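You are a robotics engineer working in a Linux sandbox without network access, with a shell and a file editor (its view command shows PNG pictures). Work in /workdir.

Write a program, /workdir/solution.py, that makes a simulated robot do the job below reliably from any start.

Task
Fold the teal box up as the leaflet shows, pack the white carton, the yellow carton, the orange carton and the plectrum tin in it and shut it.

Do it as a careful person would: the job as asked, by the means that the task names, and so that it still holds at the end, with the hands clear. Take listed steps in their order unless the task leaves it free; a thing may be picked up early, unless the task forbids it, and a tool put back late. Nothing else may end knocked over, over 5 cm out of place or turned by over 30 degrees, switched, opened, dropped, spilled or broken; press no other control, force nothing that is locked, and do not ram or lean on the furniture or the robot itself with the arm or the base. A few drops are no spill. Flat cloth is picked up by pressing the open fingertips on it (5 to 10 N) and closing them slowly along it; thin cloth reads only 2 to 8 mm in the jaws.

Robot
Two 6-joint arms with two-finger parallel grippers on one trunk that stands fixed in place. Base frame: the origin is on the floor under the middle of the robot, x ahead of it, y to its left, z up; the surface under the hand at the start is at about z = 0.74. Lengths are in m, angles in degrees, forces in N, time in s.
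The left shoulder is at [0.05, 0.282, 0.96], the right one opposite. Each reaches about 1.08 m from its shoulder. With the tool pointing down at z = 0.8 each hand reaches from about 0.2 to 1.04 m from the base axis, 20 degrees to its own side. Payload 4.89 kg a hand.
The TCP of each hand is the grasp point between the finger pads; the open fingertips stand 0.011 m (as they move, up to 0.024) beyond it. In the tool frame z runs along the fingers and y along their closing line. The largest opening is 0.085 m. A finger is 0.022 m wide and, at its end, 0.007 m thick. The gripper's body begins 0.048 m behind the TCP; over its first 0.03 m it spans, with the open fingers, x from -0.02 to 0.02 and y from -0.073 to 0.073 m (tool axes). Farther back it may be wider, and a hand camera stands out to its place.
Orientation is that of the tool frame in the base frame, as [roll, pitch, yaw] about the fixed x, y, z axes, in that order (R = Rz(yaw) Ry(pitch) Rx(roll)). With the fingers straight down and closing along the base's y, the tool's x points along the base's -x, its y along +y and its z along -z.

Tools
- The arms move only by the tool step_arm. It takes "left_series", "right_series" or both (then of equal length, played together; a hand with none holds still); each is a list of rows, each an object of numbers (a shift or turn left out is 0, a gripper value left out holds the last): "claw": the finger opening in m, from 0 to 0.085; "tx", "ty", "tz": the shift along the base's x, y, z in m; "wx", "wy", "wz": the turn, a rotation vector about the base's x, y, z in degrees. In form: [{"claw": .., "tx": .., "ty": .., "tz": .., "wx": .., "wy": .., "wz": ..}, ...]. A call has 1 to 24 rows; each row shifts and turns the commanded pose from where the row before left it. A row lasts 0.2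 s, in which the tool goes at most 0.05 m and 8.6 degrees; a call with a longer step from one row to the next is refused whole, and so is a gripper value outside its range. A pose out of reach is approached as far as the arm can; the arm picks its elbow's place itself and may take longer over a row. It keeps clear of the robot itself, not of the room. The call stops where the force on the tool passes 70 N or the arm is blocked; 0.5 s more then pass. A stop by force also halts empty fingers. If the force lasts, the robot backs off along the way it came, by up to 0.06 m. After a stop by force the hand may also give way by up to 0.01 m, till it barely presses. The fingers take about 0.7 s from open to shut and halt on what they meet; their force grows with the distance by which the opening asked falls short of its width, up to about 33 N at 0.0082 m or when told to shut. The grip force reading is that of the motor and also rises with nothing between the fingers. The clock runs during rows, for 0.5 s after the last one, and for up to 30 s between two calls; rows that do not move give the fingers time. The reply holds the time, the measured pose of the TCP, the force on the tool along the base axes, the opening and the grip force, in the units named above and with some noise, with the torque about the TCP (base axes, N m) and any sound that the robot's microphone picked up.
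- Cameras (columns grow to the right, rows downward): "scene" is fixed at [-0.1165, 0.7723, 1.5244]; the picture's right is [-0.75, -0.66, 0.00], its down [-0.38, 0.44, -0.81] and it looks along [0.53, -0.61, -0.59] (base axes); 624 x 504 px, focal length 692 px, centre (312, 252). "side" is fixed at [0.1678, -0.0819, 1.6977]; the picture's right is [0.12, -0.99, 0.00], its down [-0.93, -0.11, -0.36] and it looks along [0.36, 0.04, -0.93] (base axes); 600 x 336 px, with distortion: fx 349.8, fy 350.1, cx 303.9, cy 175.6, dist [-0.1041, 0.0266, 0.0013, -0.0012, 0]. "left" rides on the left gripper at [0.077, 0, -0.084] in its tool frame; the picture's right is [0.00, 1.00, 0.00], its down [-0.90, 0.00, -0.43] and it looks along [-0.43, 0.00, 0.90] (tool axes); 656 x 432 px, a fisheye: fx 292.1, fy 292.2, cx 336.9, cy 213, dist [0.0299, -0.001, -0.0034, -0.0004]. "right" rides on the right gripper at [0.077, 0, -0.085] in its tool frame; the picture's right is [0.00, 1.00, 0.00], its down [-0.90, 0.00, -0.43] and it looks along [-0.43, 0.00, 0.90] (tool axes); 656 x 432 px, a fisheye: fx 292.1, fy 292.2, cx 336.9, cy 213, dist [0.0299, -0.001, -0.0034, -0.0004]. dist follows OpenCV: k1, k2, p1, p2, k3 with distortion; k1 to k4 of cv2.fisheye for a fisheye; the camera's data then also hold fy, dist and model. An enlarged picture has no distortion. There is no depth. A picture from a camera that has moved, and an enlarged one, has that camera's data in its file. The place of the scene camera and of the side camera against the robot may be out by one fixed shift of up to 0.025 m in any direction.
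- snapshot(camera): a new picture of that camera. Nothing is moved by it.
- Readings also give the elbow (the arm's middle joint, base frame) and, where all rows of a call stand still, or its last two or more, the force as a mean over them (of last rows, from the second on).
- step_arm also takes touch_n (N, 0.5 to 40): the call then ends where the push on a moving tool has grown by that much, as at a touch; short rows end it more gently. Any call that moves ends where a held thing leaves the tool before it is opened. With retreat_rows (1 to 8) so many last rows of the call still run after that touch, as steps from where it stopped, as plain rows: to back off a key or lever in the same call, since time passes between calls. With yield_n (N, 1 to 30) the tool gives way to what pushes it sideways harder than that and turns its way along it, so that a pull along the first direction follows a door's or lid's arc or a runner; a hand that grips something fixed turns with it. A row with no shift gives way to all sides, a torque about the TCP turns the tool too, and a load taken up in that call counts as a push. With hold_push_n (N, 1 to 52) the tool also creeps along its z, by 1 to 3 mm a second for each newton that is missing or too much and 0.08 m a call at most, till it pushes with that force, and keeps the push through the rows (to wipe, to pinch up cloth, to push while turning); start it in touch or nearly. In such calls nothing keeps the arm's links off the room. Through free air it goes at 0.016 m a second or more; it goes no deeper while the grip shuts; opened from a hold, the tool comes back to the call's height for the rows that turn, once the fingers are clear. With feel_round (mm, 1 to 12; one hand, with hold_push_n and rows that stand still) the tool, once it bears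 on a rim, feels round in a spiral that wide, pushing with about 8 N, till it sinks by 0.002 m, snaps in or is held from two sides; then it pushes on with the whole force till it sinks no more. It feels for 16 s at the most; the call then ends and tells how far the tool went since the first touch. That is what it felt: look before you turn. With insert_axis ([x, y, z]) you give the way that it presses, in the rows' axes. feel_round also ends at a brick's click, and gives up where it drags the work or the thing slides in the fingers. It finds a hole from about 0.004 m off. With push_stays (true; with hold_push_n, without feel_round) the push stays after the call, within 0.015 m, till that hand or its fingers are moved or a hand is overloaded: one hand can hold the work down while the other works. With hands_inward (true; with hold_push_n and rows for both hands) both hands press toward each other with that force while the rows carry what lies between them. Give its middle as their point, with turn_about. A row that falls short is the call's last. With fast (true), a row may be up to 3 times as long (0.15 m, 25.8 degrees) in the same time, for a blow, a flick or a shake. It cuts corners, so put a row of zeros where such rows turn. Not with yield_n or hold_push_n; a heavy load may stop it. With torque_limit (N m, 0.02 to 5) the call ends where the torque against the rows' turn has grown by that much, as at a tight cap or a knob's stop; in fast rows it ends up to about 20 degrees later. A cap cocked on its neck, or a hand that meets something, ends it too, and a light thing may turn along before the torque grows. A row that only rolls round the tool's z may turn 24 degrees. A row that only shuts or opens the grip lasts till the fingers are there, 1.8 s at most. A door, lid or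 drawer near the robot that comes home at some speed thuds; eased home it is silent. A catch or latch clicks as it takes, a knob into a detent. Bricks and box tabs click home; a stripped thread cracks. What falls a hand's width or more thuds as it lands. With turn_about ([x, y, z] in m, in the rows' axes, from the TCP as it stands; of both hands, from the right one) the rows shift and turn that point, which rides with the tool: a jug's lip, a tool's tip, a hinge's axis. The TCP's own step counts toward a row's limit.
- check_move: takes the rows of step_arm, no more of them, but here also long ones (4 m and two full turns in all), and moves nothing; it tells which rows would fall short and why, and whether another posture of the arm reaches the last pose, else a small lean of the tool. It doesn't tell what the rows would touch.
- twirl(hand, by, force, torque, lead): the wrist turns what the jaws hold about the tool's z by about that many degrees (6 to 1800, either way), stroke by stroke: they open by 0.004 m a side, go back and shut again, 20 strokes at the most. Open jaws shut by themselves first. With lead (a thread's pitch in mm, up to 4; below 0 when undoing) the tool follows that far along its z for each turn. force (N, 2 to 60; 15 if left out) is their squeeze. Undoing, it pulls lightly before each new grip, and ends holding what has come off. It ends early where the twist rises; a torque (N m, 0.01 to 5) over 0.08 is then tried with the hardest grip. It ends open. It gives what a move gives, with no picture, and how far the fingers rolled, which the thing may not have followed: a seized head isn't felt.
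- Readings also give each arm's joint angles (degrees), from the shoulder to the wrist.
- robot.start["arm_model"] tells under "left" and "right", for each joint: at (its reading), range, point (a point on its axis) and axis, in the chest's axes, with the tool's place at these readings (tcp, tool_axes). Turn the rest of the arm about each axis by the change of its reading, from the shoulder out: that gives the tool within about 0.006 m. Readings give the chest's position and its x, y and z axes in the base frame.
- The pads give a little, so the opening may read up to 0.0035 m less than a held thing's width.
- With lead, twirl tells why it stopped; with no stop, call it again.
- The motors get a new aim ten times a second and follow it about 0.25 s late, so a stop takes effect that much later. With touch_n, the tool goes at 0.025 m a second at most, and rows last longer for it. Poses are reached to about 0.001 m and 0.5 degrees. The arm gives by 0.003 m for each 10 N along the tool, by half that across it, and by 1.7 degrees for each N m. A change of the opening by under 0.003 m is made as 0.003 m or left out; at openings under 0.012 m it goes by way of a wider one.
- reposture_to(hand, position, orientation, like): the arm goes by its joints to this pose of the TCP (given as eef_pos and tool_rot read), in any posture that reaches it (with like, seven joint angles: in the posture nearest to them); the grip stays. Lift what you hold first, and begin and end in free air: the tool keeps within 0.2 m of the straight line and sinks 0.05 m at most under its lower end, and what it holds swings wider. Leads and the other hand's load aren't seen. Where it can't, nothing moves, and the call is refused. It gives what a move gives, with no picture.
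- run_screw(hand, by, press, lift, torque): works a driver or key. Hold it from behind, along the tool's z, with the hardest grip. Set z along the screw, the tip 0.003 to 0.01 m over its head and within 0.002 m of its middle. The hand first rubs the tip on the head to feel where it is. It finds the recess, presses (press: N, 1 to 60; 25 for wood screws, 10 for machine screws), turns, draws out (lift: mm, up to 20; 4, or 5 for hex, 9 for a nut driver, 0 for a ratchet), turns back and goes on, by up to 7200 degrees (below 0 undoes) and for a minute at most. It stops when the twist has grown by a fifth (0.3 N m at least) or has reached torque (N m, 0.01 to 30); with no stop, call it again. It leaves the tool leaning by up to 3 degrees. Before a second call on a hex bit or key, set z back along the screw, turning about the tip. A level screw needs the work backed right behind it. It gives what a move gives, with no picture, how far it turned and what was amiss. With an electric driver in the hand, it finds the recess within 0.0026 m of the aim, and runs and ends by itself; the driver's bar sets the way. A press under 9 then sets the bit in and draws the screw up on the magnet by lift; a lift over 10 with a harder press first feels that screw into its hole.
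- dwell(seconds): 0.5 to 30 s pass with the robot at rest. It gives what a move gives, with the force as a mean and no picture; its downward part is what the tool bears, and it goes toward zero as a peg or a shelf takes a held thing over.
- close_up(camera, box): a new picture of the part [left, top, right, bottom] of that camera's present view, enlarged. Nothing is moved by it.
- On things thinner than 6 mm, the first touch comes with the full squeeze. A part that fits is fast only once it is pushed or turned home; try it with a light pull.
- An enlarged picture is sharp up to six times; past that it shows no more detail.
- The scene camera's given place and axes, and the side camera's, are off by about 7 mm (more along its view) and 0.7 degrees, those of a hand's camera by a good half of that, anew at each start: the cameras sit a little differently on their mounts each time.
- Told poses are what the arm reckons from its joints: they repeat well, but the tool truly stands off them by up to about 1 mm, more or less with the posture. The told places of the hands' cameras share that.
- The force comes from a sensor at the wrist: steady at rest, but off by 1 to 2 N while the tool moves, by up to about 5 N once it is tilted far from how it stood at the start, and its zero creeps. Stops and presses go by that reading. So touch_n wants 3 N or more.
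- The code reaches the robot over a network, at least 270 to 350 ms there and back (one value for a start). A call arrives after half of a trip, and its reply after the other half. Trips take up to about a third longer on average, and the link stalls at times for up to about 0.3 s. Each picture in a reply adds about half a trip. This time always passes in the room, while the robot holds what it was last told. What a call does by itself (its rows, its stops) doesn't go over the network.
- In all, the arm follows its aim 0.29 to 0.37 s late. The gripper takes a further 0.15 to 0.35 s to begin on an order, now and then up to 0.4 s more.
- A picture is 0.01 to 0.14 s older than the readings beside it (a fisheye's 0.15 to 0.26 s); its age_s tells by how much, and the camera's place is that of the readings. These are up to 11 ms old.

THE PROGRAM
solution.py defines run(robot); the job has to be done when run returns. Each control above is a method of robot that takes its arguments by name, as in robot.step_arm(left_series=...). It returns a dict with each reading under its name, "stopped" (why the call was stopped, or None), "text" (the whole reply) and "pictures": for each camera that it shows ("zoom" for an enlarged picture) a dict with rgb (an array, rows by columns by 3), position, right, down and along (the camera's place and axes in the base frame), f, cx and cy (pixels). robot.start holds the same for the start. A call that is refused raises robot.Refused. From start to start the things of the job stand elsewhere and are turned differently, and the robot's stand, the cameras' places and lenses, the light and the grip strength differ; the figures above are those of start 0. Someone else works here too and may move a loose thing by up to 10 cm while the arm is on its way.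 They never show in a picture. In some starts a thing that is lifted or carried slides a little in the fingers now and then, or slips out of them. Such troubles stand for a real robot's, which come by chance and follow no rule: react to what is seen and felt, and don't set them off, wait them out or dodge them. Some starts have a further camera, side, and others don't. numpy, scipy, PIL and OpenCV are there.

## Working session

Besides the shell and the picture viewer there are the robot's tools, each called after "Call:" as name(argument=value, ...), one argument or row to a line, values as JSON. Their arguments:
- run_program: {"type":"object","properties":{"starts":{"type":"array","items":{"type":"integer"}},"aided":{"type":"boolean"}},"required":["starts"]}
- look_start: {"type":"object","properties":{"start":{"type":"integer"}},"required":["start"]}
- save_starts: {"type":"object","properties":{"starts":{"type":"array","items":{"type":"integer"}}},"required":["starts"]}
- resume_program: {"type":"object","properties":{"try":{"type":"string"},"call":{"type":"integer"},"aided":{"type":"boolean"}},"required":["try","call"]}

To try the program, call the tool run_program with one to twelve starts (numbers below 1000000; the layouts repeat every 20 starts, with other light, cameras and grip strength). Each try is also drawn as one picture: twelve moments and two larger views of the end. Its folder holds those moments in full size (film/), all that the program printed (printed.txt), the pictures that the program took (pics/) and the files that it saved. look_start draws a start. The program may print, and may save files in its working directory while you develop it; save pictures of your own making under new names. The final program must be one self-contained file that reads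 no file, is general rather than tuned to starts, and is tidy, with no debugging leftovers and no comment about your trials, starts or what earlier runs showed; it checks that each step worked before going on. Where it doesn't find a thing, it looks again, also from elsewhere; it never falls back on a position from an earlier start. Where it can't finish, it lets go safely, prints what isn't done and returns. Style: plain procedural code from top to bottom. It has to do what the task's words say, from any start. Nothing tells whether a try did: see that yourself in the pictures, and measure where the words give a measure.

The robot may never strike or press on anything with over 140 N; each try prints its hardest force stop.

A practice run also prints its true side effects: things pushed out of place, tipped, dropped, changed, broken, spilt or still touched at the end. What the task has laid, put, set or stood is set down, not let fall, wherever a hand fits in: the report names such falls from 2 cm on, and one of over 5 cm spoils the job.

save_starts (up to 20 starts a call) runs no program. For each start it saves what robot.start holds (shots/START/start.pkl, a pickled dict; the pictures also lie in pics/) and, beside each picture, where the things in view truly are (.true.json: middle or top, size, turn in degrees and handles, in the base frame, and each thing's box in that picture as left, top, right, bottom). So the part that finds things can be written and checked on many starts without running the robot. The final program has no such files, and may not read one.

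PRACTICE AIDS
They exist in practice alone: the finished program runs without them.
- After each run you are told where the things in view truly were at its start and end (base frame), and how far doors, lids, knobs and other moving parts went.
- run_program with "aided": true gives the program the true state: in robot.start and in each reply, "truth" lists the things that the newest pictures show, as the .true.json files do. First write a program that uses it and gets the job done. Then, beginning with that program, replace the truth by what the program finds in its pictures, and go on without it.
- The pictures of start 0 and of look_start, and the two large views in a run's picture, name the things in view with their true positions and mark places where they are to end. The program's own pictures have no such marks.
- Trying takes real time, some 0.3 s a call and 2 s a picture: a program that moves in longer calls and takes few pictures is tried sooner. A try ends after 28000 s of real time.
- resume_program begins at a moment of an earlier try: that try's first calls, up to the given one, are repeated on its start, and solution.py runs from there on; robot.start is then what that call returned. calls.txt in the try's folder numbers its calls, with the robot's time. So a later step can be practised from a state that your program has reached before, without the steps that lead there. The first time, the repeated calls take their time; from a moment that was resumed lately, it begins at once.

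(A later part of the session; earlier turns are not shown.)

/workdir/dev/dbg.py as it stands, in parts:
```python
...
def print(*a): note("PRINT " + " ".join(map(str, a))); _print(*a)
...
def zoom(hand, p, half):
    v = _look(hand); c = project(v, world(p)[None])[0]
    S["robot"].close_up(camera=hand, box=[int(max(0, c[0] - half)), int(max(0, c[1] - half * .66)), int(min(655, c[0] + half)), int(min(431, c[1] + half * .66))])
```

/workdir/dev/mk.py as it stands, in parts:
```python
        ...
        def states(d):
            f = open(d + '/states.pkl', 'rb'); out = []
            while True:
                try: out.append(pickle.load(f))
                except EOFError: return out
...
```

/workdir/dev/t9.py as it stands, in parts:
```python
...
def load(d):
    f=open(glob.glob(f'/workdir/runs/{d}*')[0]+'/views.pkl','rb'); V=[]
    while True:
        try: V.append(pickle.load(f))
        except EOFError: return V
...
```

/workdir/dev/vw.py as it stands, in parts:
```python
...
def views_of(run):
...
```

```bash
cd /workdir; ls runs/002_start0/pics runs/003_start0/pics; ls -d runs/00[01]* 2>/dev/null; python3 -c "
from PIL import Image
import glob
for f in sorted(glob.glob('runs/00[23]_start0/pics/*zoom.png')): print(f, Image.open(f).size)"
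```

```text
runs/002_start0/pics:
000_left.json
000_left.png
000_right.json
000_right.png
000_scene.json
000_scene.png
000_side.json
000_side.png
001_zoom.json
001_zoom.png
002_zoom.json
002_zoom.png
004_zoom.json
004_zoom.png
007_right.json
007_right.png
008_zoom.json
008_zoom.png

runs/003_start0/pics:
000_left.json
000_left.png
000_right.json
000_right.png
000_scene.json
000_scene.png
000_side.json
000_side.png
004_right.json
004_right.png
005_zoom.json
005_zoom.png
006_zoom.json
006_zoom.png
007_zoom.json
007_zoom.png
008_zoom.json
008_zoom.png
011_right.json
011_right.png
012_zoom.json
012_zoom.png
runs/002_start0/pics/001_zoom.png (600, 332)
runs/002_start0/pics/002_zoom.png (600, 332)
runs/002_start0/pics/004_zoom.png (624, 504)
runs/002_start0/pics/008_zoom.png (656, 656)
runs/003_start0/pics/005_zoom.png (656, 656)
runs/003_start0/pics/006_zoom.png (656, 656)
runs/003_start0/pics/007_zoom.png (656, 656)
runs/003_start0/pics/008_zoom.png (656, 656)
runs/003_start0/pics/012_zoom.png (656, 656)
```

```bash
cd /workdir; python3 -c "
from PIL import Image
fs=['runs/003_start0/pics/%s_zoom.png'%n for n in ('005','006','007','008')]
m=Image.new('RGB',(1312,1312))
for i,f in enumerate(fs): m.paste(Image.open(f),((i%2)*656,(i//2)*656))
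m.save('/tmp/leaf.png')"
```

```text
(no output)
```

View /tmp/leaf.png

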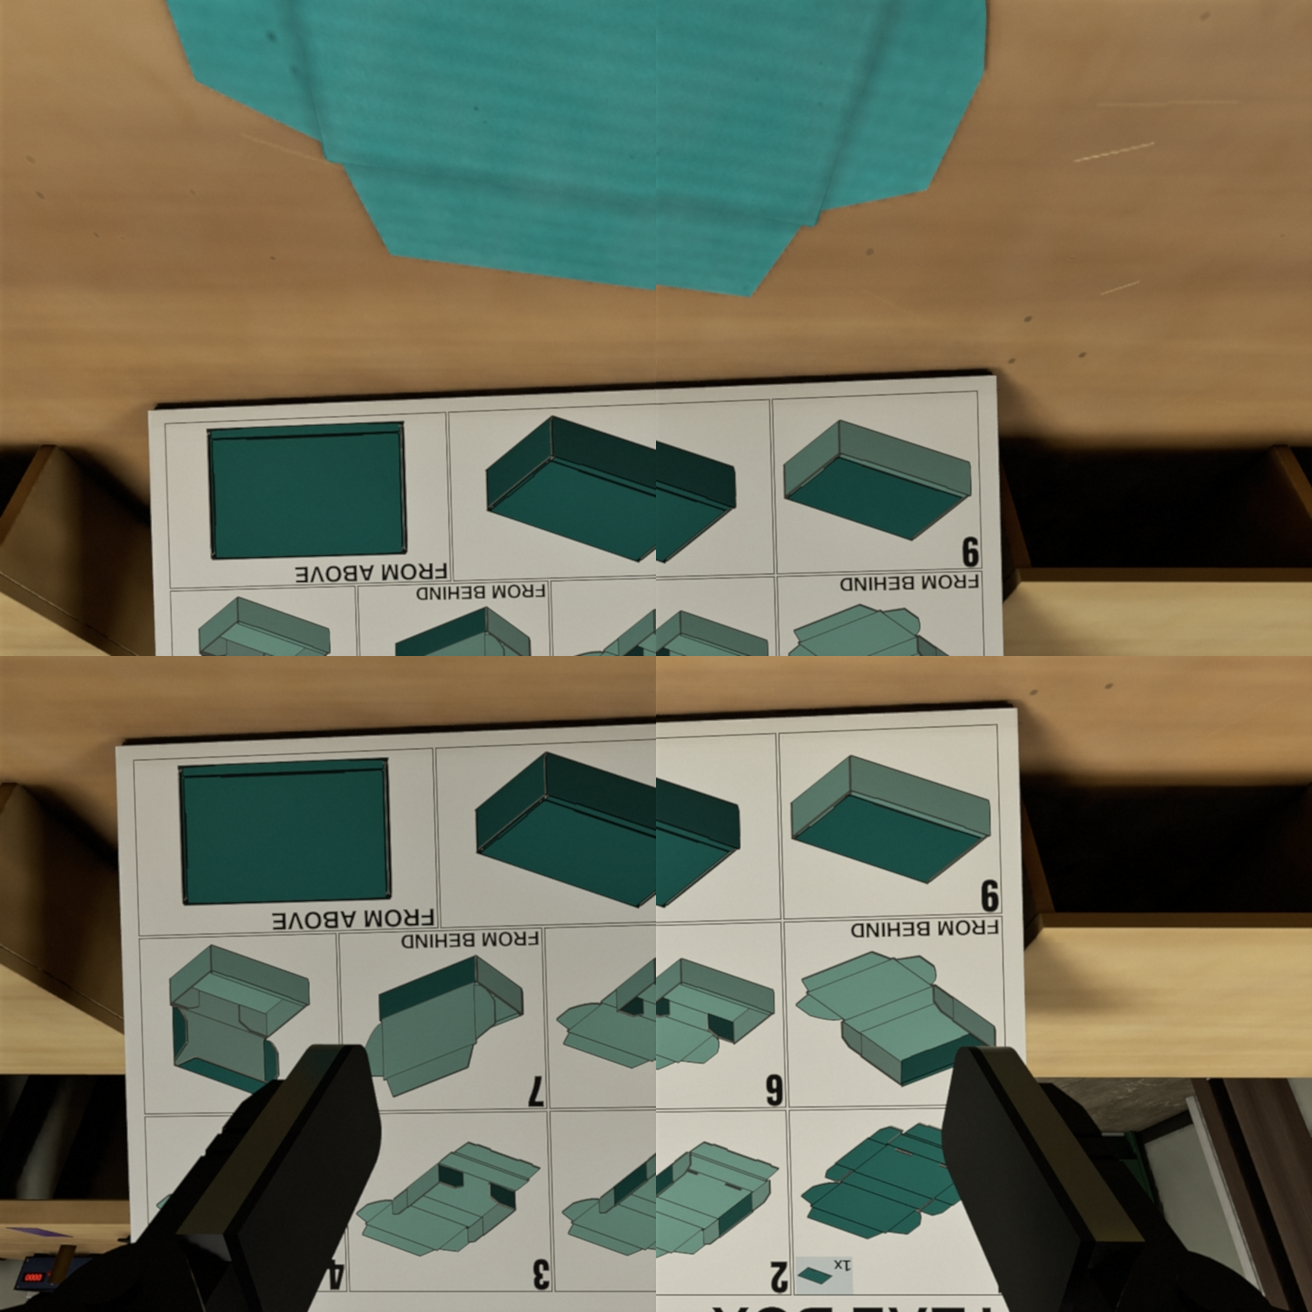

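```bash
cd /workdir/dev; cat see.py
```

```text
# ---------------------------------------------------------------- seeing the box

def both_sides(points):
    return points + [(-x, y) for x, y in points[::-1]]


def side_panels(hand):
    s, side = side_of(hand), hand + " side"
    panels = {
        "side": ("floor", (91.5, 0), outward(hand), [(91.5, -56), (136.7, -56), (136.7, 56), (91.5, 56)]),
        "front ear": (side, (0, -56), -90, [(94.5, -56), (94.5, -115), (125, -115), (135, -96), (135, -56)]),
        "back ear": (side, (0, 56), 90, [(94.5, 56), (135, 56), (135, 90), (125, 108.5), (94.5, 108.5)]),
        "wing": ("lid", (87, 0), outward(hand), [(87, 110.5), (95, 113), (105, 119.5), (115, 132.5), (122, 146.5), (124.7, 155), (124.7, 192.3), (87, 206.3)]),
    }
    return {f"{hand} {part}": (parent, (s * hinge[0], hinge[1]), out, [(s * x, y) for x, y in outline][::s])
            for part, (parent, hinge, out, outline) in panels.items()}


# Panels of the flat blank: parent, a point on the hinge, the way the panel points from it, outline.
PANELS = {
    "floor": (None, (0, 0), 0, both_sides([(91.5, -59), (91.5, 59)])),
    "front": ("floor", (0, -59), -90, both_sides([(93, -104.2), (93, -59)])),
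    "ledge": ("front", (0, -104.2), -90, both_sides([(88.5, -110.9), (88.5, -104.2)])),
    "inner": ("ledge", (0, -110.9), -90, both_sides([(32, -154.5), (35, -157.6), (65, -157.6), (68, -154.5), (86.5, -154.5), (88.5, -110.9)])),
    "back": ("floor", (0, 59), 90, both_sides([(93, 59), (93, 104)])),
    "lid": ("back", (0, 104), 90, both_sides([(87, 104), (87, 212)])),
    "flap": ("lid", (0, 212), 90, both_sides([(82, 212), (71, 249.5)])),
    **side_panels("left"),
    **side_panels("right"),
}


def wood_gain(rgb):
    warm = rgb[rgb[..., 0] > 1.15 * rgb[..., 2]]
    return np.array([210, 183, 135]) / np.median(warm[warm[:, 0] >= np.percentile(warm[:, 0], 60)], axis=0)


def look(hand):
    """A picture from a hand, with the camera's brightness and colour cast evened out on the table's wood."""
    view = S["robot"].snapshot(camera=hand)["pictures"][hand]
    if hand not in S["gain"]:
        S["gain"][hand] = wood_gain(view["rgb"])
    gain = S["gain"][hand]
    return {**view, "hand": hand, "rgb": np.float32(np.minimum(view["rgb"] * gain, 255 * gain[0]))}


def eye(view):
    """Corrected place and axes of the camera that took a view."""
    fix = S["fix"][view["hand"]]
    axes = np.column_stack([view["right"], view["down"], view["along"]])
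    return 1000 * np.array(view["position"]) + axes @ fix[:3], axes @ Rot.from_rotvec(fix[3:], degrees=True).as_matrix()


def project(view, points):
    place, axes = eye(view)
    p = (points - place) @ axes
    r = np.hypot(p[..., 0], p[..., 1]) + 1e-9
    a = np.minimum(np.arctan2(r, p[..., 2]), 1.6)
    a = a * np.polyval([*view["dist"][::-1], 1], a * a)
    return p[..., :2] * (a / r)[..., None] * [view["f"], view["fy"]] + [view["cx"], view["cy"]]


def colours(view, pixels):
    pixels = pixels.astype(np.float32)
    return cv2.remap(view["rgb"], pixels[..., 0], pixels[..., 1], cv2.INTER_LINEAR)


def tealness(rgb):
    return (rgb[..., 1] + rgb[..., 2]) / 2 - rgb[..., 0]


def is_lit(rgb):
    return rgb.max(-1) > 55


def is_teal(rgb):
    return tealness(rgb) > 0.16 * rgb.max(-1) + 5


def grid(centre, yaw, half, step, z):
    """Level grid of points round a centre; rows run along the heading yaw."""
    u, v = np.meshgrid(*[np.arange(-round(h / step), round(h / step) + 1) * step for h in half])
    return np.array([*centre[:2], z]) + u[..., None] * heading(yaw) + v[..., None] * heading(yaw + 90)


def panel_frames(pose):
    """Rotation and shift of each panel. The narrow ledge is taken to be bent as far as the inner wall."""
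    frames = {None: (turned(pose["yaw"]).as_matrix(), np.array([pose["x"], pose["y"], pose["z"] + 1.5]))}
    for name, (parent, hinge, out, _) in PANELS.items():
        R, t = frames[parent]
        Q = cv2.Rodrigues(np.radians(pose.get("inner" if name == "ledge" else name, 0)) * heading(out - 90))[0]
        frames[name] = R @ Q, t + R @ (np.eye(3) - Q) @ [*hinge, 0]
    return frames


def rim_of(outline, step=5):
    """Points along an outline, with the outward direction at each."""
    points, normals = [], []
    for a, b in zip(np.array(outline), np.roll(outline, -1, 0)):
        n = int(np.ceil(np.linalg.norm(b - a) / step))
        points += [[*(a + (b - a) * k / n), 0] for k in range(n)]
        normals += [np.array([b[1] - a[1], a[0] - b[0], 0]) / np.linalg.norm(b - a) * (k > 0) for k in range(n)]
    return np.array(points), np.array(normals)


RIMS = {name: rim_of(panel[3]) for name, panel in PANELS.items()}
OWNER = np.array([name for name, (points, _) in RIMS.items() for _ in points])
IS_CUT = np.array([all(cv2.pointPolygonTest(np.float32(panel[3]), p[:2].tolist(), False) < 0 for panel in PANELS.values())
                   for points, normals in RIMS.values() for p in points + 0.7 * normals])


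def rims_seen(view, pose, swell=0.0, thickness=3.0):
    """Rim of each panel's face that looks toward the camera, in the base frame."""
    frames, place, rims = panel_frames(pose), eye(view)[0], []
    for name, (points, normals) in RIMS.items():
        R, t = frames[name]
        rims.append((points + swell * normals) @ R.T + t + thickness / 2 * R[:, 2] * np.sign((place - t) @ R[:, 2]))
    return np.vstack(rims)


def unhidden(view, pose, points):
    """Which of these points have no panel between them and the camera."""
    frames, clear = panel_frames(pose), np.ones(len(points), bool)
    for name, (rim, normals) in RIMS.items():
        R, t = frames[name]
        p, place = (points - t) @ R, (eye(view)[0] - t) @ R
        crossing = p + (place - p) * p[:, 2:] / (p[:, 2:] - place[2])
        clear &= (p[:, 2] * np.sign(place[2]) > -1) | (crossing @ normals.T > (rim * normals).sum(1) + 1).any(1)
    return clear


def match_edges(view, pose, span):
    """Looks across the rims for the border of the teal or, where teal lies behind, for the brown cut edge of the card.

    Gives the rim points that should show, those that do, and where they are in the picture."""
    rim, swollen = rims_seen(view, pose), rims_seen(view, pose, 1.0)
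    pixels, ray = project(view, rim), eye(view)[0] - rim
    mask = np.zeros(view["rgb"].shape[:2], np.float32)
    for name in PANELS:
        cv2.fillPoly(mask, [np.int32(16 * pixels[OWNER == name])], 1, shift=4)
    along = np.roll(pixels, -1, 0) - np.roll(pixels, 1, 0)
    normal = along[:, ::-1] * [1, -1] / (np.linalg.norm(along, axis=1, keepdims=True) + 1e-9)
    normal *= np.sign((normal * (project(view, swollen) - pixels)).sum(1, keepdims=True))
    covered = colours({"rgb": mask}, pixels[:, None] + np.array([-3, 2.5, 4.5])[:, None] * normal[:, None]) > 0.1
    border = covered[:, 0] & ~covered[:, 1:].any(1)
    cut = IS_CUT & covered.all(1) & (((swollen - rim) * ray).sum(1) > 0.35 * np.linalg.norm(ray, axis=1))
    cut[cut] = unhidden(view, pose, rim[cut])
    steps = np.arange(-span - 3, span + 3.1, 0.5)
    line = np.where(cut[:, None], project(view, rims_seen(view, pose, thickness=0)), pixels)[:, None] + steps[:, None] * normal[:, None]
    rgb = np.mean([colours(view, line + k * along[:, None]) for k in (-0.25, 0, 0.25)], axis=0)
    teal, within, beyond = tealness(rgb), is_teal(rgb), ~is_teal(rgb) & is_lit(rgb)
    fall = (teal[:, :-12] - teal[:, 12:] + 2 * (teal[:, 4:-8] - teal[:, 8:-4])) * within[:, :-12] * beyond[:, 12:]
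    dip = (0.6 * np.minimum(teal[:, :-12], teal[:, 12:]) - teal[:, 6:-6] - 3) * within[:, :-12] * within[:, 12:]
    strength = np.where(cut[:, None], dip, fall) * (1 - 0.3 * np.abs(steps[6:-6]) / span)
    best, rows = strength.argmax(1), np.arange(len(line))
    window = teal[rows[:, None], best[:, None] + np.arange(13)]
    inside = np.clip((window - window[:, -1:]) / (window[:, :1] - window[:, -1:] + 1e-6), 0, 1)
    offset = steps[best] + np.where(cut, 3, 0.5 * (inside.sum(1) - 0.5))
    found = (cut | border) & (strength[rows, best] > 0)
    expected = border & (within | beyond)[:, np.abs(steps) < 4].all(1) | cut & within[:, np.abs(steps) == 4].all(1)
    return expected | found, found, normal[found], (pixels + offset[:, None] * normal)[found]


def fit_box(views, pose, doubt, calibrate=False, spans=(12, 8, 5, 3, 3)):
    """Refines the entries of pose that have a doubt. Gives the pose and the share of the edges that agree with it."""
    keys = list(doubt)
    start = np.array([pose[k] for k in keys] + [0.0] * 12 * calibrate)
    sigma = np.array([doubt[k] for k in keys] + [4, 4, 4, 0.6, 0.6, 0.6] * 2 * calibrate)

    def unpack(x):
        if calibrate:
            S["fix"] = dict(zip(HANDS, x[len(keys):].reshape(2, 6)))
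        return {**pose, **dict(zip(keys, x))}

    def misses(x):
        p = unpack(x)
        return np.concatenate([((project(v, rims_seen(v, p)[found]) - place) * normal).sum(1) for v, (_, found, normal, place) in zip(views, matches)])

    x = start.copy()
    for span in spans:
        matches = [match_edges(v, unpack(x), span) for v in views]
        miss = misses(x)
        J = np.column_stack([np.clip((misses(x + 0.1 * e) - miss) / 0.1, -9, 9) for e in np.eye(len(x))])
        step = np.zeros(len(x))
        for _ in range(8):
            w = 0.3 / (1 + ((miss + J @ step) / (span / 4)) ** 2)
            step = -np.linalg.solve(J.T * w @ J + np.diag(sigma ** -2.0), J.T * w @ miss + (x - start) / sigma ** 2)
        x += step
    miss = misses(x)
    return unpack(x), (np.abs(miss) < 1.5).sum() / max(20, sum(m[0].sum() for m in matches))


def best_angle(view, pose, name):
    """Swings a panel through its range and gives the angle at which most edges show and fewest are missing."""
    angles, scores = np.arange(-50 if "ear" in name or name == "flap" else 0, 121, 2), []
    for angle in angles:
        expected, found, _, places = match_edges(view, {**pose, name: angle}, 2)
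        explained = np.zeros(view["rgb"].shape[:2], np.uint8)
        for place in places:
            cv2.circle(explained, np.int32(place).tolist(), 3, 1, -1)
        scores.append(explained.sum() / 25 - (expected & ~found).sum())
    return angles[np.argmax(np.convolve(np.pad(scores, 1, "edge"), [1, 2, 1], "valid"))]


def search_box(views, pose, yaws, half, step=5):
    """Slides the box's outline over the teal that the views show on the table and gives the best pose."""
    z = pose["z"] + 3
    table = grid([pose["x"], pose["y"]], 0, np.add(half, 300), step, z)
    evidence = [2 * np.float32(is_teal(rgb)) - np.float32(is_lit(rgb) | is_teal(rgb)) for rgb in (colours(v, project(v, table)) for v in views)]
    best = -np.inf, pose
    for yaw in yaws:
        score = 0
        for view, seen in zip(views, evidence):
            place, shape = eye(view)[0], np.zeros((600 // step + 1,) * 2, np.float32)
            rim = rims_seen(view, {**pose, "yaw": yaw})
            shadow = place + (rim - place) * (place[2] - z) / np.maximum(place[2] - rim[:, 2:], 10)
            for name in PANELS:
                cv2.fillPoly(shape, [np.int32(16 * (shadow[OWNER == name, :2] - [pose["x"], pose["y"]] + 300) / step)], 1, shift=4)
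            score = score + cv2.matchTemplate(seen, shape, cv2.TM_CCORR)
        row, column = np.unravel_index(score.argmax(), score.shape)
        if score.max() > best[0]:
            x, y, _ = table[row + 300 // step, column + 300 // step]
            best = score.max(), {**pose, "x": x, "y": y, "yaw": yaw}
    return best[1]
```

```bash
cd /workdir/dev; cat dbg.py lg.sh sm.py vw.py mont.py ed.py; cat ../runs/059_start57/log.txt | grep -n "STEP\|==" | head -40; head -30 ../runs/059_start57/log.txt
```

```text
# ================================================================ development hooks
import pickle, base64, sys
np.set_printoptions(precision=1, suppress=True, linewidth=200)
LOG = open("log.txt", "w")
DBG = {"truth": {}, "n": 0}
NAMES = {"front wall": "front", "wall top": "ledge", "inner wall": "inner", "back wall": "back", "lid": "lid", "lid flap": "flap", "left lid wing": "left wing", "right lid wing": "right wing"}
def note(s):
    LOG.write(s + "\n"); LOG.flush()
def caller(skip=("move", "go", "gently", "_move", "dmove", "dsight_box", "dlook", "caller", "<listcomp>")):
    f, out = sys._getframe(), []
    while f and len(out) < 2:
        if f.f_code.co_name not in skip: out.append(f.f_code.co_name)
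        f = f.f_back
    return "<".join(out)
def true_box():
    T = DBG["truth"]; out = {}
    if "teal box" in T:
        b = T["teal box"]; out.update(x=1000 * b["centre"][0], y=1000 * b["centre"][1], yaw=b["yaw"])
    for n, t in T.items():
        if n.startswith("teal box ") and "now" in t:
            out[NAMES.get(n[9:], n[9:])] = t["now"]
    return out
def short(n): return "".join(w[0] for w in n.split()).upper() if " " in n else n
class Spy:
    def __init__(s, robot): s.robot = robot; s.Refused = robot.Refused; s.start = robot.start
    def __getattr__(s, name):
        def call(**k):
            r = getattr(s.robot, name)(**k); DBG["n"] += 1
            if name == "snapshot": DBG["raw"] = r["pictures"][k["camera"]]["rgb"]
            if "truth" in r: DBG["truth"] = {t["name"]: t for t in r["truth"]}
            return r
        return call
_move, _look, _sight_box, _insist, _sight_thing, _sight_held = move, look, sight_box, insist, sight_thing, sight_held
def dmove(paths, **k):
    try: return _move(paths, **k)
    finally:
        r = S["reply"]; s = f"#{DBG['n']} t={r['t']} {caller()}"
        for h in paths:
            s += f" {h[0]} {local(fingertips(h))} err {local(measured(h)[0]) - local(S['aim'][h][0])} F {turned(-S['box']['yaw']).apply(force(h))} o {gap(h):.1f}" + (f" g {r[h + '_gripper_force']:.0f}" if r[h + '_gripper_force'] > 3 else "")
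        for h in set(S["holding"]) - set(paths): s += f" | hold {turned(-S['box']['yaw']).apply(force(h))}"
        if r["stopped"]: s += " STOP " + r["stopped"][:110]
        extra = [l for l in r["text"].split("\n") if not re.match(r"(left|right)_(eef|tool|ft|opening|gripper|joint|elbow|mean|still)|(left|right) joints allow|chest|t:|stopped", l)]
        note(s + " " + " ".join(extra)[:300])
def dlook(hand):
    v = DBG["view"] = _look(hand)
    pickle.dump(dict(n=DBG["n"], where=caller(), view={**v, "rgb": DBG["raw"]}, gain=S["gain"][hand], box=dict(S["box"]), fix=S["fix"], truth=DBG["truth"], true=true_box(), things=S.get("things"), tips=fingertips(hand)), open("views.pkl", "ab"))
    return v
def dsight_box(hand):
    before, ch = dict(S["box"]), list(S["changed"]); DBG["agr"] = []
    try:
        _sight_box(hand)
    finally:
        agr = max(DBG["agr"][1::2] or [-1])
        b, t = S["box"], true_box()
        if "ledge" in t and "inner" in t: split = f" split {t['ledge']:.0f}/{t['inner']:.0f}"; t["inner"] = (t["inner"] + t["ledge"]) / 2
        else: split = ""
        t.pop("ledge", 0)
        s = f"#{DBG['n']} BOX {caller()} {agr:.2f} {np.array([b['x'], b['y'], b['yaw']])} moved {np.array([b[k] - before[k] for k in ('x', 'y', 'yaw')])}"
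        if "x" in t: s += f" err {np.array([b['x'] - t['x'], b['y'] - t['y'], wrapped(b['yaw'] - t['yaw'])])}"
        s += " " + " ".join(f"{'*' * (k in ch)}{short(k)}={b[k]:.0f}" + (f"({t[k]:.0f})" if k in t and abs(t[k] - b[k]) > 2 else "") for k in list(PANELS)[1:] if k in ch or abs(b[k] - t.get(k, b[k])) > 4 or abs(b[k] - before[k]) > 4)
        note(s + (split if "inner" in ch or "front" in ch else ""))
_fit_box = fit_box
def fit_box(*a, **k):
    r = _fit_box(*a, **k); DBG.setdefault("agr", []).append(r[1]); return r
def dthing(f):
    def g(hand, name):
        r = f(hand, name); th = r if isinstance(r, dict) else S["things"][name]; t = DBG["truth"].get(name)
        s = f"#{DBG['n']} THING {f.__name__} {name} local {local(th['at'])} yaw {th['yaw']:.0f} " + (f"score {r['score']:.2f} off {th['at'] - fingertips(hand)}" if isinstance(r, dict) else f"moved {r:.1f}")
        if t: s += f" err {th['at'] - 1000 * np.array(t['centre']) - height_of(name) / 2 * UP} {wrapped(th['yaw'] - t['yaw'], 180):.0f} tilt {t['tilt']}"
        note(s); return r
    return g
def dinsist(what, step, *a):
    DBG["steps"] = DBG.get("steps", 0) + 1
    if RESUME and DBG["steps"] <= RESUME["steps"]:
        if DBG["steps"] == RESUME["steps"]: S.update(RESUME["S"])
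        elif DBG["steps"] == 1: S.update({k: v for k, v in RESUME["first"].items()})
        for n, t in S["things"].items(): t.setdefault("lie", "round" if n == TIN else "face up")
        return
    note(f"== {DBG['steps']} {what}")
    _insist(what, step, *a)
    state = {k: v for k, v in S.items() if k not in ("robot", "reply")}
    pickle.dump(dict(steps=DBG["steps"], t=S["reply"]["t"], n=DBG["n"], S=state), open("states.pkl", "ab"))
    if DBG["steps"] == 1: note(f"z {S['box']['z']:.1f} table {S['table']} fix {S['fix']}")
    if STOP and STOP in what: raise GiveUp("stop")
_print = print
def print(*a): note("PRINT " + " ".join(map(str, a))); _print(*a)
move, look, sight_box, insist, sight_thing, sight_held = dmove, dlook, dsight_box, dinsist, dthing(_sight_thing), dthing(_sight_held)
_run = run
def run(robot):
    if RESUME:
        DBG["n"] = RESUME["n"]
        if "left_eef_pos" not in robot.start: robot.start = robot.dwell(seconds=0.5); DBG["n"] += 1
    _run(Spy(robot))
    if DBG["truth"]: peek("end")
def peek(what="", hand=None):
    r = S["robot"].snapshot(camera=hand or "scene"); t = true_box()
    note(f"#{DBG['n']} <{what}> " + " ".join(f"{short(k)}={v:.1f}" for k, v in t.items() if abs(v) > 1))
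def zoom(hand, p, half):
    v = _look(hand); c = project(v, world(p)[None])[0]
    S["robot"].close_up(camera=hand, box=[int(max(0, c[0] - half)), int(max(0, c[1] - half * .66)), int(min(655, c[0] + half)), int(min(431, c[1] + half * .66))])
#!/bin/bash
# lg.sh RUN from-pattern lines
cut -c1-${4:-215} /workdir/runs/$1/log.txt | grep -v "retire<\|stand_aside" | sed 's/ STOP stopped in row \([0-9]*\).*as much as was.*/ TOUCH \1/; s/<insist//' | awk "/$2/{f=1} f" | head -${3:-40}
"""sm.py RUN...: one-line-per-aspect summary of tries"""
import sys,glob,re,numpy as np
for pat in sys.argv[1:]:
  for d in sorted(glob.glob(f'/workdir/runs/{pat}*')):
    L=open(d+'/log.txt').read().split('\n'); print('--',d.split('/')[-1],end=' ')
    B=[l for l in L if ' BOX ' in l]
    ag=[float(re.search(r' (-?\d\.\d\d) \[',l).group(1)) for l in B]
    er=np.array([[float(x) for x in re.search(r'err \[(.*?)\]',l).group(1).split()] for l in B if 'err' in l] or [[0,0,0]])
    print(f"agr {min(ag,default=0):.2f} err {np.abs(er).max(0)} settle {sum('BOX settle' in l for l in B)}",' '.join(x[1:] for l in B for x in re.findall(r'\*\S+',l)))
    F=lambda l:max([np.linalg.norm([float(x) for x in m.split()]) for m in re.findall(r' F \[(.*?)\]',l)] or [0])
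    rf=[l for l in L if re.search(r't=\S+ roll_front',l)]; lk=[l for l in L if re.search(r't=\S+ lock_front',l)]; sl=[l for l in L if re.search(r't=\S+ shut_lid',l)]
    g=lambda l:(re.search(r' o (\S+)(?: g (\d+))?',l).groups(''))
    print('   roll',' '.join(f"{F(l):.0f}/{float(g(l)[0]):.0f}"+('g'+g(l)[1] if g(l)[1] else '') for l in rf[1:]),'| lock',' '.join(f"{F(l):.0f}"+'c'*l.count('click') for l in lk),'| lid',' '.join(f"{F(l):.0f}" for l in sl),'|',*[l[l.index('<end>')+6:] for l in L if '<end>' in l and 0])
import pickle,glob,time,sys
from PIL import Image
exec(''.join(open(f'/workdir/dev/{n}.py').read() for n in ('core','see','things','track','fold','job')))
np.set_printoptions(precision=1,suppress=True,linewidth=200)
def views_of(run):
    out=[]
    for d in sorted(glob.glob(f'/workdir/runs/{run}*')):
        try: f=open(d+'/views.pkl','rb')
        except FileNotFoundError: continue
        while True:
            try: out.append(dict(pickle.load(f),run=d.split('/')[-1]))
            except EOFError: break
    G={}
    for r in out:
        r['gain']=G.setdefault((r['run'],r['view']['hand']),r['gain'] if 'gain' in r else wood_gain(r['view']['rgb']))
    return out
def V(r):
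    S['fix']=r['fix']; return {**r['view'],'rgb':np.float32(np.minimum(r['view']['rgb']*r['gain'],255*r['gain'][0]))}
def draw(r,pose=None,matches=False,scale=1):
    S['fix']=r['fix']; v=V(r); im=cv2.resize(np.uint8(np.clip(v['rgb'],0,255)),None,fx=scale,fy=scale,interpolation=cv2.INTER_CUBIC).copy()
    if pose:
        for rim in [rims_seen(v,pose)[OWNER==k] for k in PANELS]: cv2.polylines(im,[np.int32(16*((project(v,rim)+.5)*scale-.5))],True,(255,0,0),1,cv2.LINE_AA,4)
        if matches:
            e,f,_,P=match_edges(v,pose,matches)
            for p in P: cv2.circle(im,tuple(np.int32(16*((p+.5)*scale-.5))),24,(255,255,0),-1,cv2.LINE_AA,4)
            for p in project(v,rims_seen(v,pose)[e&~f]): cv2.circle(im,tuple(np.int32(16*((p+.5)*scale-.5))),32,(255,0,255),-1,cv2.LINE_AA,4)
    cv2.putText(im,f"{r['run'][:3]}#{r['n']} {r['where']}",(5,15),0,.5,(255,255,0),1)
    return im
def sheet(ims,cols,w=None):
    if w: ims=[cv2.resize(i,(w,i.shape[0]*w//i.shape[1]),interpolation=cv2.INTER_AREA) for i in ims]
    ims=ims+[ims[0]*0]*(-len(ims)%cols)
    Image.fromarray(np.vstack([np.hstack(ims[i:i+cols]) for i in range(0,len(ims),cols)])).save('/tmp/m.png')
if __name__=='__main__' and len(sys.argv)>2 and sys.argv[0].endswith('vw.py'):
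    R={r['n']:r for r in views_of(sys.argv[1])}
    o=dict((a.split('=')+[1])[:2] for a in sys.argv[2:] if not a.isdigit())
    sheet([draw(R[int(n)],None if 'plain' in o else {**R[int(n)]['box'],**(R[int(n)]['true'] if 'true' in o else {})},int(o.get('m',0))) for n in sys.argv[2:] if n.isdigit()],int(o.get('c',3)),int(o.get('w',0)))
import sys,glob,os
from PIL import Image, ImageDraw
fs=[]
cols=int(sys.argv[1]); w=int(sys.argv[2])
for a in sys.argv[3:]: fs+=sorted(glob.glob(a))
ims=[Image.open(f).convert('RGB') for f in fs]
ims=[im.resize((w,int(im.size[1]*w/im.size[0])),Image.LANCZOS) for im in ims]
rows=[ims[i:i+cols] for i in range(0,len(ims),cols)]
m=Image.new('RGB',(cols*w,sum(max(i.size[1] for i in r) for r in rows)))
d=ImageDraw.Draw(m); y=0; k=0
for r in rows:
    for j,im in enumerate(r):
        m.paste(im,(j*w,y)); d.text((j*w+3,y+3),os.path.basename(fs[k])[:-4],fill=(255,255,0)); k+=1
    y+=max(i.size[1] for i in r)
m.save('/tmp/m.png')
def sub(a,b):
    fs=[f'/workdir/dev/{n}.py' for n in ('core','see','things','track','fold','job') if a in open(f'/workdir/dev/{n}.py').read()]
    assert len(fs)==1,(a,fs); s=open(fs[0]).read(); assert s.count(a)==1,(a,s.count(a)); open(fs[0],'w').write(s.replace(a,b))
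1:== 1 find the blank and the things to pack
11:== 2 fold the right side
39:== 3 fold the left side
53:== 4 fold the left front ear
65:== 5 fold the right front ear
77:== 6 crease the inner wall
91:== 7 raise the front wall
109:== 8 roll the front wall
130:== 9 fold the left back ear
149:== 10 fold the right back ear
161:== 11 fold the right wing
176:== 12 fold the flap
189:== 13 fold the left wing
204:== 14 raise the back wall
217:== 15 pack the white carton
235:== 16 pack the yellow carton
257:== 17 pack the orange carton
275:== 18 push the cartons together
284:== 19 pack the plectrum tin
301:== 20 shut the lid
== 1 find the blank and the things to pack
#1 t=1.5 survey<insist l [-222.5  140.8  345.2] err [-0.1 -0.5  0.1] F [ 0.3  0.5 -0.4] o 85.3 r [247.4  99.5 345. ] err [-0.1  0.4 -0.1] F [-0.2 -0.4 -0.6] o 85.3 
#2 t=3.7 look_round<survey l [-189.9  -30.8  344.4] err [ 0.1 -0.8 -0.6] F [-0.1  1.   0.1] o 0.0 g 25 r [190.3 -29.5 344.5] err [ 0.3  0.5 -0.5] F [ 0.8 -0.1 -0.3] o 0.0 g 26 
#5 t=7.0 look_round<survey l [-190.5  129.7  345.4] err [-0.5 -0.3  0.4] F [-0.1  0.4 -0.2] o 0.0 g 25 r [190.1 130.3 344.8] err [ 0.1  0.3 -0.2] F [-0.1  0.6  0.7] o 0.0 g 26 
#8 t=12.8 look_round<survey l [-110.3   28.2  214.9] err [ 0.2 -0.7 -0.1] F [-0.2 -0.3  0. ] o 0.0 g 25 r [108.8  21.5 215.5] err [-0.4  0.3  0.5] F [-0.4  0.3  0.4] o 0.0 g 26 
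#11 t=17.7 look_round<survey l [-151.8  -10.3  189.9] err [ 0.2 -0.6 -0.1] F [-0.3  0.5  0.5] o 0.0 g 24 r [147.9 -20.2 189.4] err [ 0.2 -0.1 -0.6] F [-0.7  0.1  0. ] o 0.0 g 26 
#14 t=22.9 survey<insist r [-0.1  0.3 14.5] err [-0.1  0.4 -0.5] F [ 0.4 -0.6  0.6] o 0.0 g 26 
#15 t=25.8 survey<insist r [0.4 0.2 3.2] err [0. 0. 0.] F [ 0.3 -0.   1.4] o 0.0 g 21 STOP stopped in row 10 (right hand): the force on the tool changed by as much as was asked; the commanded pose now  
#16 t=28.4 survey<insist r [149.2 -22.2 189.6] err [-0.1 -0.3 -0.4] F [-1.6  0.5 -0.2] o 0.0 g 25 
z 740.3 table {'edge': np.float64(387.99999999999994), 'leaflet': np.float64(916.0)} fix {'left': array([ 0. ,  1.2,  6. , -0.4, -0.1, -0.2]), 'right': array([ 2.2,  0.8, -0.1, -0.2, -0.5,  0. ])}
== 2 fold the right side
#19 t=37.2 stand_aside<settle l [-270.4  -16.4  189.6] err [-0.2 -0.6 -0.4] F [ 0.3  0.2 -0.5] o 36.0 
#20 t=42.2 settle<hold r [107.1 121.2   2.6] err [-0.9  1.2  5. ] F [ 1.6 -1.7 12.2] o 81.6 g 4 
#21 t=43.7 settle<hold r [107.1 121.3   2.7] err [-0.9  1.3  5. ] F [ 1.4 -1.8 12.5] o 82.0 g 5 
#22 t=45.9 settle<hold r [105.9 122.9   2.6] err [-2.1  2.7  5.2] F [-2.3  4.3 10.8] o 81.2 g 5 
#24 t=49.4 settle<hold r [108.3 120.1   4.8] err [0.3 0.1 0.1] F [0.4 0.1 0.2] o 79.2 
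#25 t=51.8 retire<settle r [149.7  30.  160.5] err [-0.3  0.   0.4] F [-0.7  0.5  0.7] o 60.3 
#26 BOX settle<hold 0.88 [582.8  14.6 -91.6] moved [11.8  4.6 -1.6] err [ 1.8 -1.4  0.4] 
#27 t=54.1 stand_aside<settle l [-269.1  -27.5  190.3] err [0.1 0.4 0.3] F [-0.3  0.2 -0.4] o 36.0 
#28 t=58.1 settle<hold r [108.4 120.6   2.7] err [0.4 0.6 5.3] F [ 2.7 -3.4 15.2] o 81.2 g 7 
#29 t=59.5 settle<hold r [108.4 120.6   2.7] err [0.4 0.6 5.3] F [ 2.6 -3.4 15.3] o 81.2 g 8 
#30 t=61.8 settle<hold r [107.6 121.2   2.6] err [-0.4  1.2  5.8] F [-1.1 -0.6 14.6] o 79.7 g 7 
#32 t=65.3 settle<hold r [108.2 119.7   5.3] err [ 0.2 -0.3 -0.1] F [0.2 0.2 0.3] o 81.2 
#33 t=67.7 retire<settle r [149.5  29.7 160.3] err [-0.6 -0.3  0.3] F [-1.6  0.1  0.2] o 60.1 
#34 BOX settle<hold 0.87 [578.9  12.4 -91. ] moved [ 7.9  2.4 -1. ] err [ 0.9 -0.6 -0. ] 
#35 t=70.1 retire<hold r [150.4  32.4 159.1] err [ 1.  -0.3 -0.9] F [-0.5 -0.   0.1] o 60.1 
#36 t=74.8 press_on<hold l [-39.8   0.4   6.8] err [ 0.3  0.4 -0.3] F [-0.1 -0.   0.1] o 60.1 
#37 t=77.5 press_on<hold l [-39.7  -0.1   5.7] err [ 0.5 -0.2 -2. ] F [-4.2 -2.  24.9] o 62.4 g 12 
#38 BOX hold<fold_side 0.88 [578.8  12.4 -91. ] moved [-0.1 -0.1  0. ] err [ 0.8 -0.6 -0. ] 
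#39 t=82.0 prise<crease r [125.5  -0.4   8.6] err [-0.3 -0.4  0.5] F [-0.1  0.1  0.6] o 36.0 | hold [-5.  -3.  30.6] 
```

```bash
cd /workdir/dev; ./lg.sh 059_start57 "== 11" 52 230; python3 -c "
import pickle
f=open('/workdir/runs/059_start57/states.pkl','rb')
while True:
    try: x=pickle.load(f); print(x['steps'],x['n'],x['t'],end=' | ')
    except EOFError: break"; ls -d ../runs/*/states.pkl | tail -40 | cut -d/ -f3 | tr '\n' ' '
```

```text
== 11 fold the right wing
#175 t=437.5 press_on<hold l [-44.4 160.6   6.8] err [ 0.   0.  -0.4] F [ 0.2 -0.7  1.2] o 60.1 
#176 t=440.5 press_on<hold l [-44.3 160.1   5.6] err [ 0.3 -0.6 -2.3] F [-4.2 -2.2 25.7] o 63.1 g 11 
#177 BOX hold<fold_wing 0.84 [499.4   9.9 -89.7] moved [-1.   0.2  0.2] err [ 0.4 -1.1  0.3] 
#178 t=445.1 prise<crease r [114.1 172.5   9.2] err [-0.3 -0.4  1.1] F [-1.   0.1  0.5] o 36.0 | hold [-4.8 -3.5 30. ] 
#179 t=447.0 prise<crease r [114.5 172.3   3.7] err [0. 0. 0.] F [-0.5  1.2  2.1] o 36.0 | hold [-4.6 -3.1 29.8] TOUCH 5
#180 t=449.0 prise<crease r [103.9 173.3   3.8] err [3.3 0.3 0.6] F [10.5 -1.6  2.2] o 37.7 g 5 | hold [-4.7 -3.2 30. ] 
#181 t=450.2 prise<crease r [103.5 173.7   3.7] err [4.2 0.7 0.5] F [12.9 -2.4  2.2] o 37.9 g 6 | hold [-5.1 -2.9 29.7] 
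#182 t=453.0 prise<crease r [ 94.2 174.1  27.3] err [3.6 1.1 2.1] F [11.6 -0.1  5.8] o 37.9 g 6 | hold [-5.3 -2.6 29.3] 
#183 t=454.7 prise<crease r [114.  173.4  24.5] err [-0.3  0.4 -0.6] F [-0.4 -0.1  0.7] o 36.0 | hold [-5.2 -2.9 29.5] 
#184 t=460.6 bend<crease r [ 42.5 174.2  13. ] err [-0.4  1.2  1.3] F [ 0.5 -0.3  3.3] o 36.0 | hold [-4.8 -2.9 29.6] 
#185 t=463.3 bend<crease r [ 99.9 174.1  77.5] err [ 0.2  1.1 -0.6] F [-0.4  0.  -1. ] o 36.0 | hold [-5.1 -3.  29.8] 
#187 BOX confirm<fold_wing 0.86 [499.9   9.8 -89.4] moved [ 0.5 -0.2  0.3] err [ 0.9 -0.2 -0.4] *RW=89(91)
== 12 fold the flap
#189 BOX hold<fold_flap 0.85 [499.8   9.8 -89.4] moved [-0.1  0.  -0. ] err [ 0.8 -0.2 -0.4] 
#190 t=473.6 prise<crease r [ 41.8 236.7   8.2] err [-0.2 -0.9  0. ] F [ 0.1  0.1 -0.4] o 36.0 | hold [-4.5 -2.7 30.1] 
#191 t=475.6 prise<crease r [ 42.  237.7   3.9] err [0. 0. 0.] F [ 0.1 -0.1  0.5] o 36.0 | hold [-4.5 -2.7 29.6] TOUCH 5
#192 t=477.7 prise<crease r [ 42.9 227.7   4.4] err [0.9 3.7 1.1] F [ 1.9 11.6  1.5] o 37.7 g 6 | hold [-4.1 -3.8 30.2] 
#193 t=478.9 prise<crease r [ 43.2 227.1   4.4] err [1.2 3.9 1.1] F [ 1.9 13.2  1.4] o 37.9 g 6 | hold [-3.9 -4.2 29.8] 
#194 t=481.8 prise<crease r [ 43.  218.8  26.9] err [1.  4.  2.4] F [2.8 9.6 3.2] o 37.7 g 5 | hold [-3.6 -3.9 29.5] 
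#195 t=483.5 prise<crease r [ 41.8 237.4  24.4] err [-0.2 -0.3 -0. ] F [-0.2 -0.7 -0.1] o 36.0 | hold [-3.2 -4.1 29.3] 
#196 t=488.3 bend<crease r [ 42.  186.6  30.2] err [-0.   6.1  3.2] F [ 0.8 15.6  2.8] o 38.4 g 8 | hold [-2.5 -9.  31.6] 
#197 t=491.5 bend<crease r [ 42.  223.5  77. ] err [-0.   0.1 -1.2] F [-0.  -0.1  0.2] o 36.0 | hold [-1.6 -4.  30.1] 
#199 BOX confirm<fold_flap 0.87 [496.   13.5 -91.1] moved [-3.8  3.7 -1.6] err [ 0.  -0.5 -0.1] *flap=48(52)
== 13 fold the left wing
#202 t=504.1 press_on<hold r [ 45.2 160.3   6.8] err [ 0.3  0.3 -0.4] F [-0.9 -0.6  1. ] o 60.1 
#203 t=506.9 press_on<hold r [ 45.3 160.2   5.9] err [ 0.2  0.1 -1.8] F [ 4.5 -1.  24.7] o 62.4 g 11 
#204 BOX hold<fold_wing 0.80 [496.1  13.3 -91.1] moved [ 0.1 -0.2 -0. ] err [ 0.1 -0.7 -0.1] 
#205 t=511.8 prise<crease l [-114.   172.8    9. ] err [ 0.3 -0.2  0.8] F [-0.3 -0.4 -0.4] o 36.4 | hold [ 5.2 -1.5 29.7] 
#206 t=513.8 prise<crease l [-113.7  172.5    4.1] err [0. 0. 0.] F [-0.1  0.2  1. ] o 36.4 | hold [ 5.  -0.9 28.8] TOUCH 5
#207 t=515.8 prise<crease l [-104.3  173.6    3.7] err [-3.8  0.6  0.2] F [-11.8  -1.3   1.7] o 37.9 g 5 | hold [ 5.4 -0.8 29.2] 
#208 t=517.0 prise<crease l [-104.1  173.6    3.7] err [-4.4  0.6  0.1] F [-13.5  -1.6   1.9] o 38.4 g 6 | hold [ 5.7 -1.1 29.4] 
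#209 t=519.8 prise<crease l [-95.3 173.3  26.7] err [-4.4  0.3  0.7] F [-12.8  -3.6   4.9] o 38.4 g 6 | hold [ 5.7 -0.9 29.1] 
#210 t=521.4 prise<crease l [-114.8  173.9   24.6] err [-0.5  0.9 -0.9] F [-0.4 -0.7  0.1] o 36.4 | hold [ 5.5 -1.3 29.8] 
#211 t=527.2 bend<crease l [-43.3 173.5  12.3] err [-0.4  0.4  0.5] F [-2.4  1.3  2.7] o 36.8 | hold [ 5.1 -1.2 29.4] 
#212 t=529.8 bend<crease l [-99.5 173.9  77.3] err [ 0.1  0.9 -0.9] F [-0.3 -0.  -0.4] o 36.4 | hold [ 5.2 -0.9 29.1] 
#214 BOX confirm<fold_wing 0.81 [495.8  13.4 -91.3] moved [-0.3  0.  -0.2] err [-0.2 -0.6 -0.3] flap=47(52) *LW=89(92)
== 14 raise the back wall
#217 t=543.5 press_on<hold l [-35.2 -21.5   6. ] err [-0.2  0.5 -0.3] F [ 0.2 -0.2  0.5] o 0.0 g 25 
#218 t=545.5 press_on<hold l [-34.9 -21.7   2.3] err [-0.1  0.1 -4. ] F [-2.3 -1.9 21.6] o 0.0 g 22 
#219 BOX hold<raise_back 0.82 [496.1  13.5 -91.1] moved [0.3 0.1 0.2] err [ 0.1 -0.5 -0.1] 
#220 t=550.4 raise_back r [ 85.8 161.8  16.3] err [-0.1 -0.2  0.7] F [-0.5 -0.4  0.3] o 36.4 | hold [-3.4 -1.  30.5] 
#221 t=552.4 raise_back r [ 86.5 162.3  15.4] err [0.5 0.3 0.1] F [ 2.  -0.1  0.6] o 3.2 g 26 | hold [-4.  -0.8 29.9] 
#223 t=560.8 raise_back r [ 86.7  49.9 104.7] err [ 0.7  1.2 -0.3] F [ 4.1  5.  -1.1] o 2.8 g 27 | hold [-3.6 -3.  30.3] 
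#224 t=563.8 raise_back r [ 86.1 111.6  91.9] err [0.1 0.1 0.6] F [ 4.3 -1.1  0.3] o 2.8 g 27 | hold [-2.8 -3.3 31.2] 
#225 t=565.9 raise_back r [ 84.7 111.3  92.1] err [-1.2 -0.2  0.8] F [ 0.5 -1.1  1.4] o 36.0 | hold [-2.7 -2.7 30.6] 
#226 t=567.3 raise_back r [ 85.4  62.9 129.3] err [-0.5 -0.5  0.4] F [ 0.2 -0.2  0.6] o 36.0 | hold [-3.9  0.2 29.9] 
#228 BOX confirm<raise_back 0.86 [495.8  14.3 -91.4] moved [-0.2  0.8 -0.3] err [-0.2  0.3 -0.4] *back=41
== 15 pack the white carton
#231 BOX pack 0.86 [496.   13.4 -90.7] moved [ 0.2 -0.8  0.7] err [ 0.  -0.6  0.3] 
#232 t=584.4 pick_up<pack l [-229.5   25.1   54.7] err [-0.5  0.4 -0.3] F [-0.6 -0.1  0.2] o 48.0 
#233 THING sight_thing white carton local [-228.7   25.3   20. ] yaw 110 moved 1.5 err [ 1.  -1.2  0.3] 0 tilt 0
1 18 28.4 | 2 48 106.6 | 3 63 147.1 | 4 76 180.1 | 5 88 214.4 | 6 101 245.8 | 7 118 290.8 | 8 142 344.2 | 9 161 396.6 | 10 173 430.1 | 11 187 467.3 | 12 199 494.5 | 13 214 533.6 | 14 228 571.1 | 15 245 609.5 | 16 266 649.8 | 17 284 689.9 | 18 292 706.7 | 19 308 740.9 | 20 325 786.0 | 039_start20 040_start20 040_start25 043_start20 044_start20 047_start20 050_start20 051_start20 052_start20 054_start1 054_start2 054_start5 054_start7 056_start10 056_start12 056_start5 057_start43 057_start44 057_start46 057_start48 058_start45 058_start47 058_start49 058_start50 058_start51 058_start52 059_start53 059_start54 059_start55 059_start56 059_start57 059_start58 059_start59 060_start54 061_start54 062_start54 066_start57 067_start57 068_start57 069_start57 
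```

```bash
cd /workdir/dev; python3 - <<'E'
import sys; sys.argv=['x']
exec(open('vw.py').read())
R=views_of('059_start57')
print([(r['n'],r['where']) for r in R if 120<r['n']<240])
E
ls ../runs/059_start57/film
```

```text
[(142, 'sight_box<roll_front'), (149, 'sight_box<settle'), (153, 'sight_box<hold'), (161, 'sight_box<confirm'), (165, 'sight_box<hold'), (173, 'sight_box<confirm'), (177, 'sight_box<hold'), (187, 'sight_box<confirm'), (189, 'sight_box<hold'), (199, 'sight_box<confirm'), (204, 'sight_box<hold'), (214, 'sight_box<confirm'), (219, 'sight_box<hold'), (228, 'sight_box<confirm'), (231, 'sight_box<pack'), (233, 'sight_thing<g'), (239, 'sight_held<g')]
00_0s.png
01_44s.png
02_70s.png
03_110s.png
04_137s.png
05_203s.png
06_256s.png
07_357s.png
08_445s.png
09_623s.png
10_730s.png
11_793s.png
```

```bash
cd /workdir/dev; python3 vw.py 059_start57 173 177 187 204 228 231 c=3 w=520
```

```text
(no output)
```

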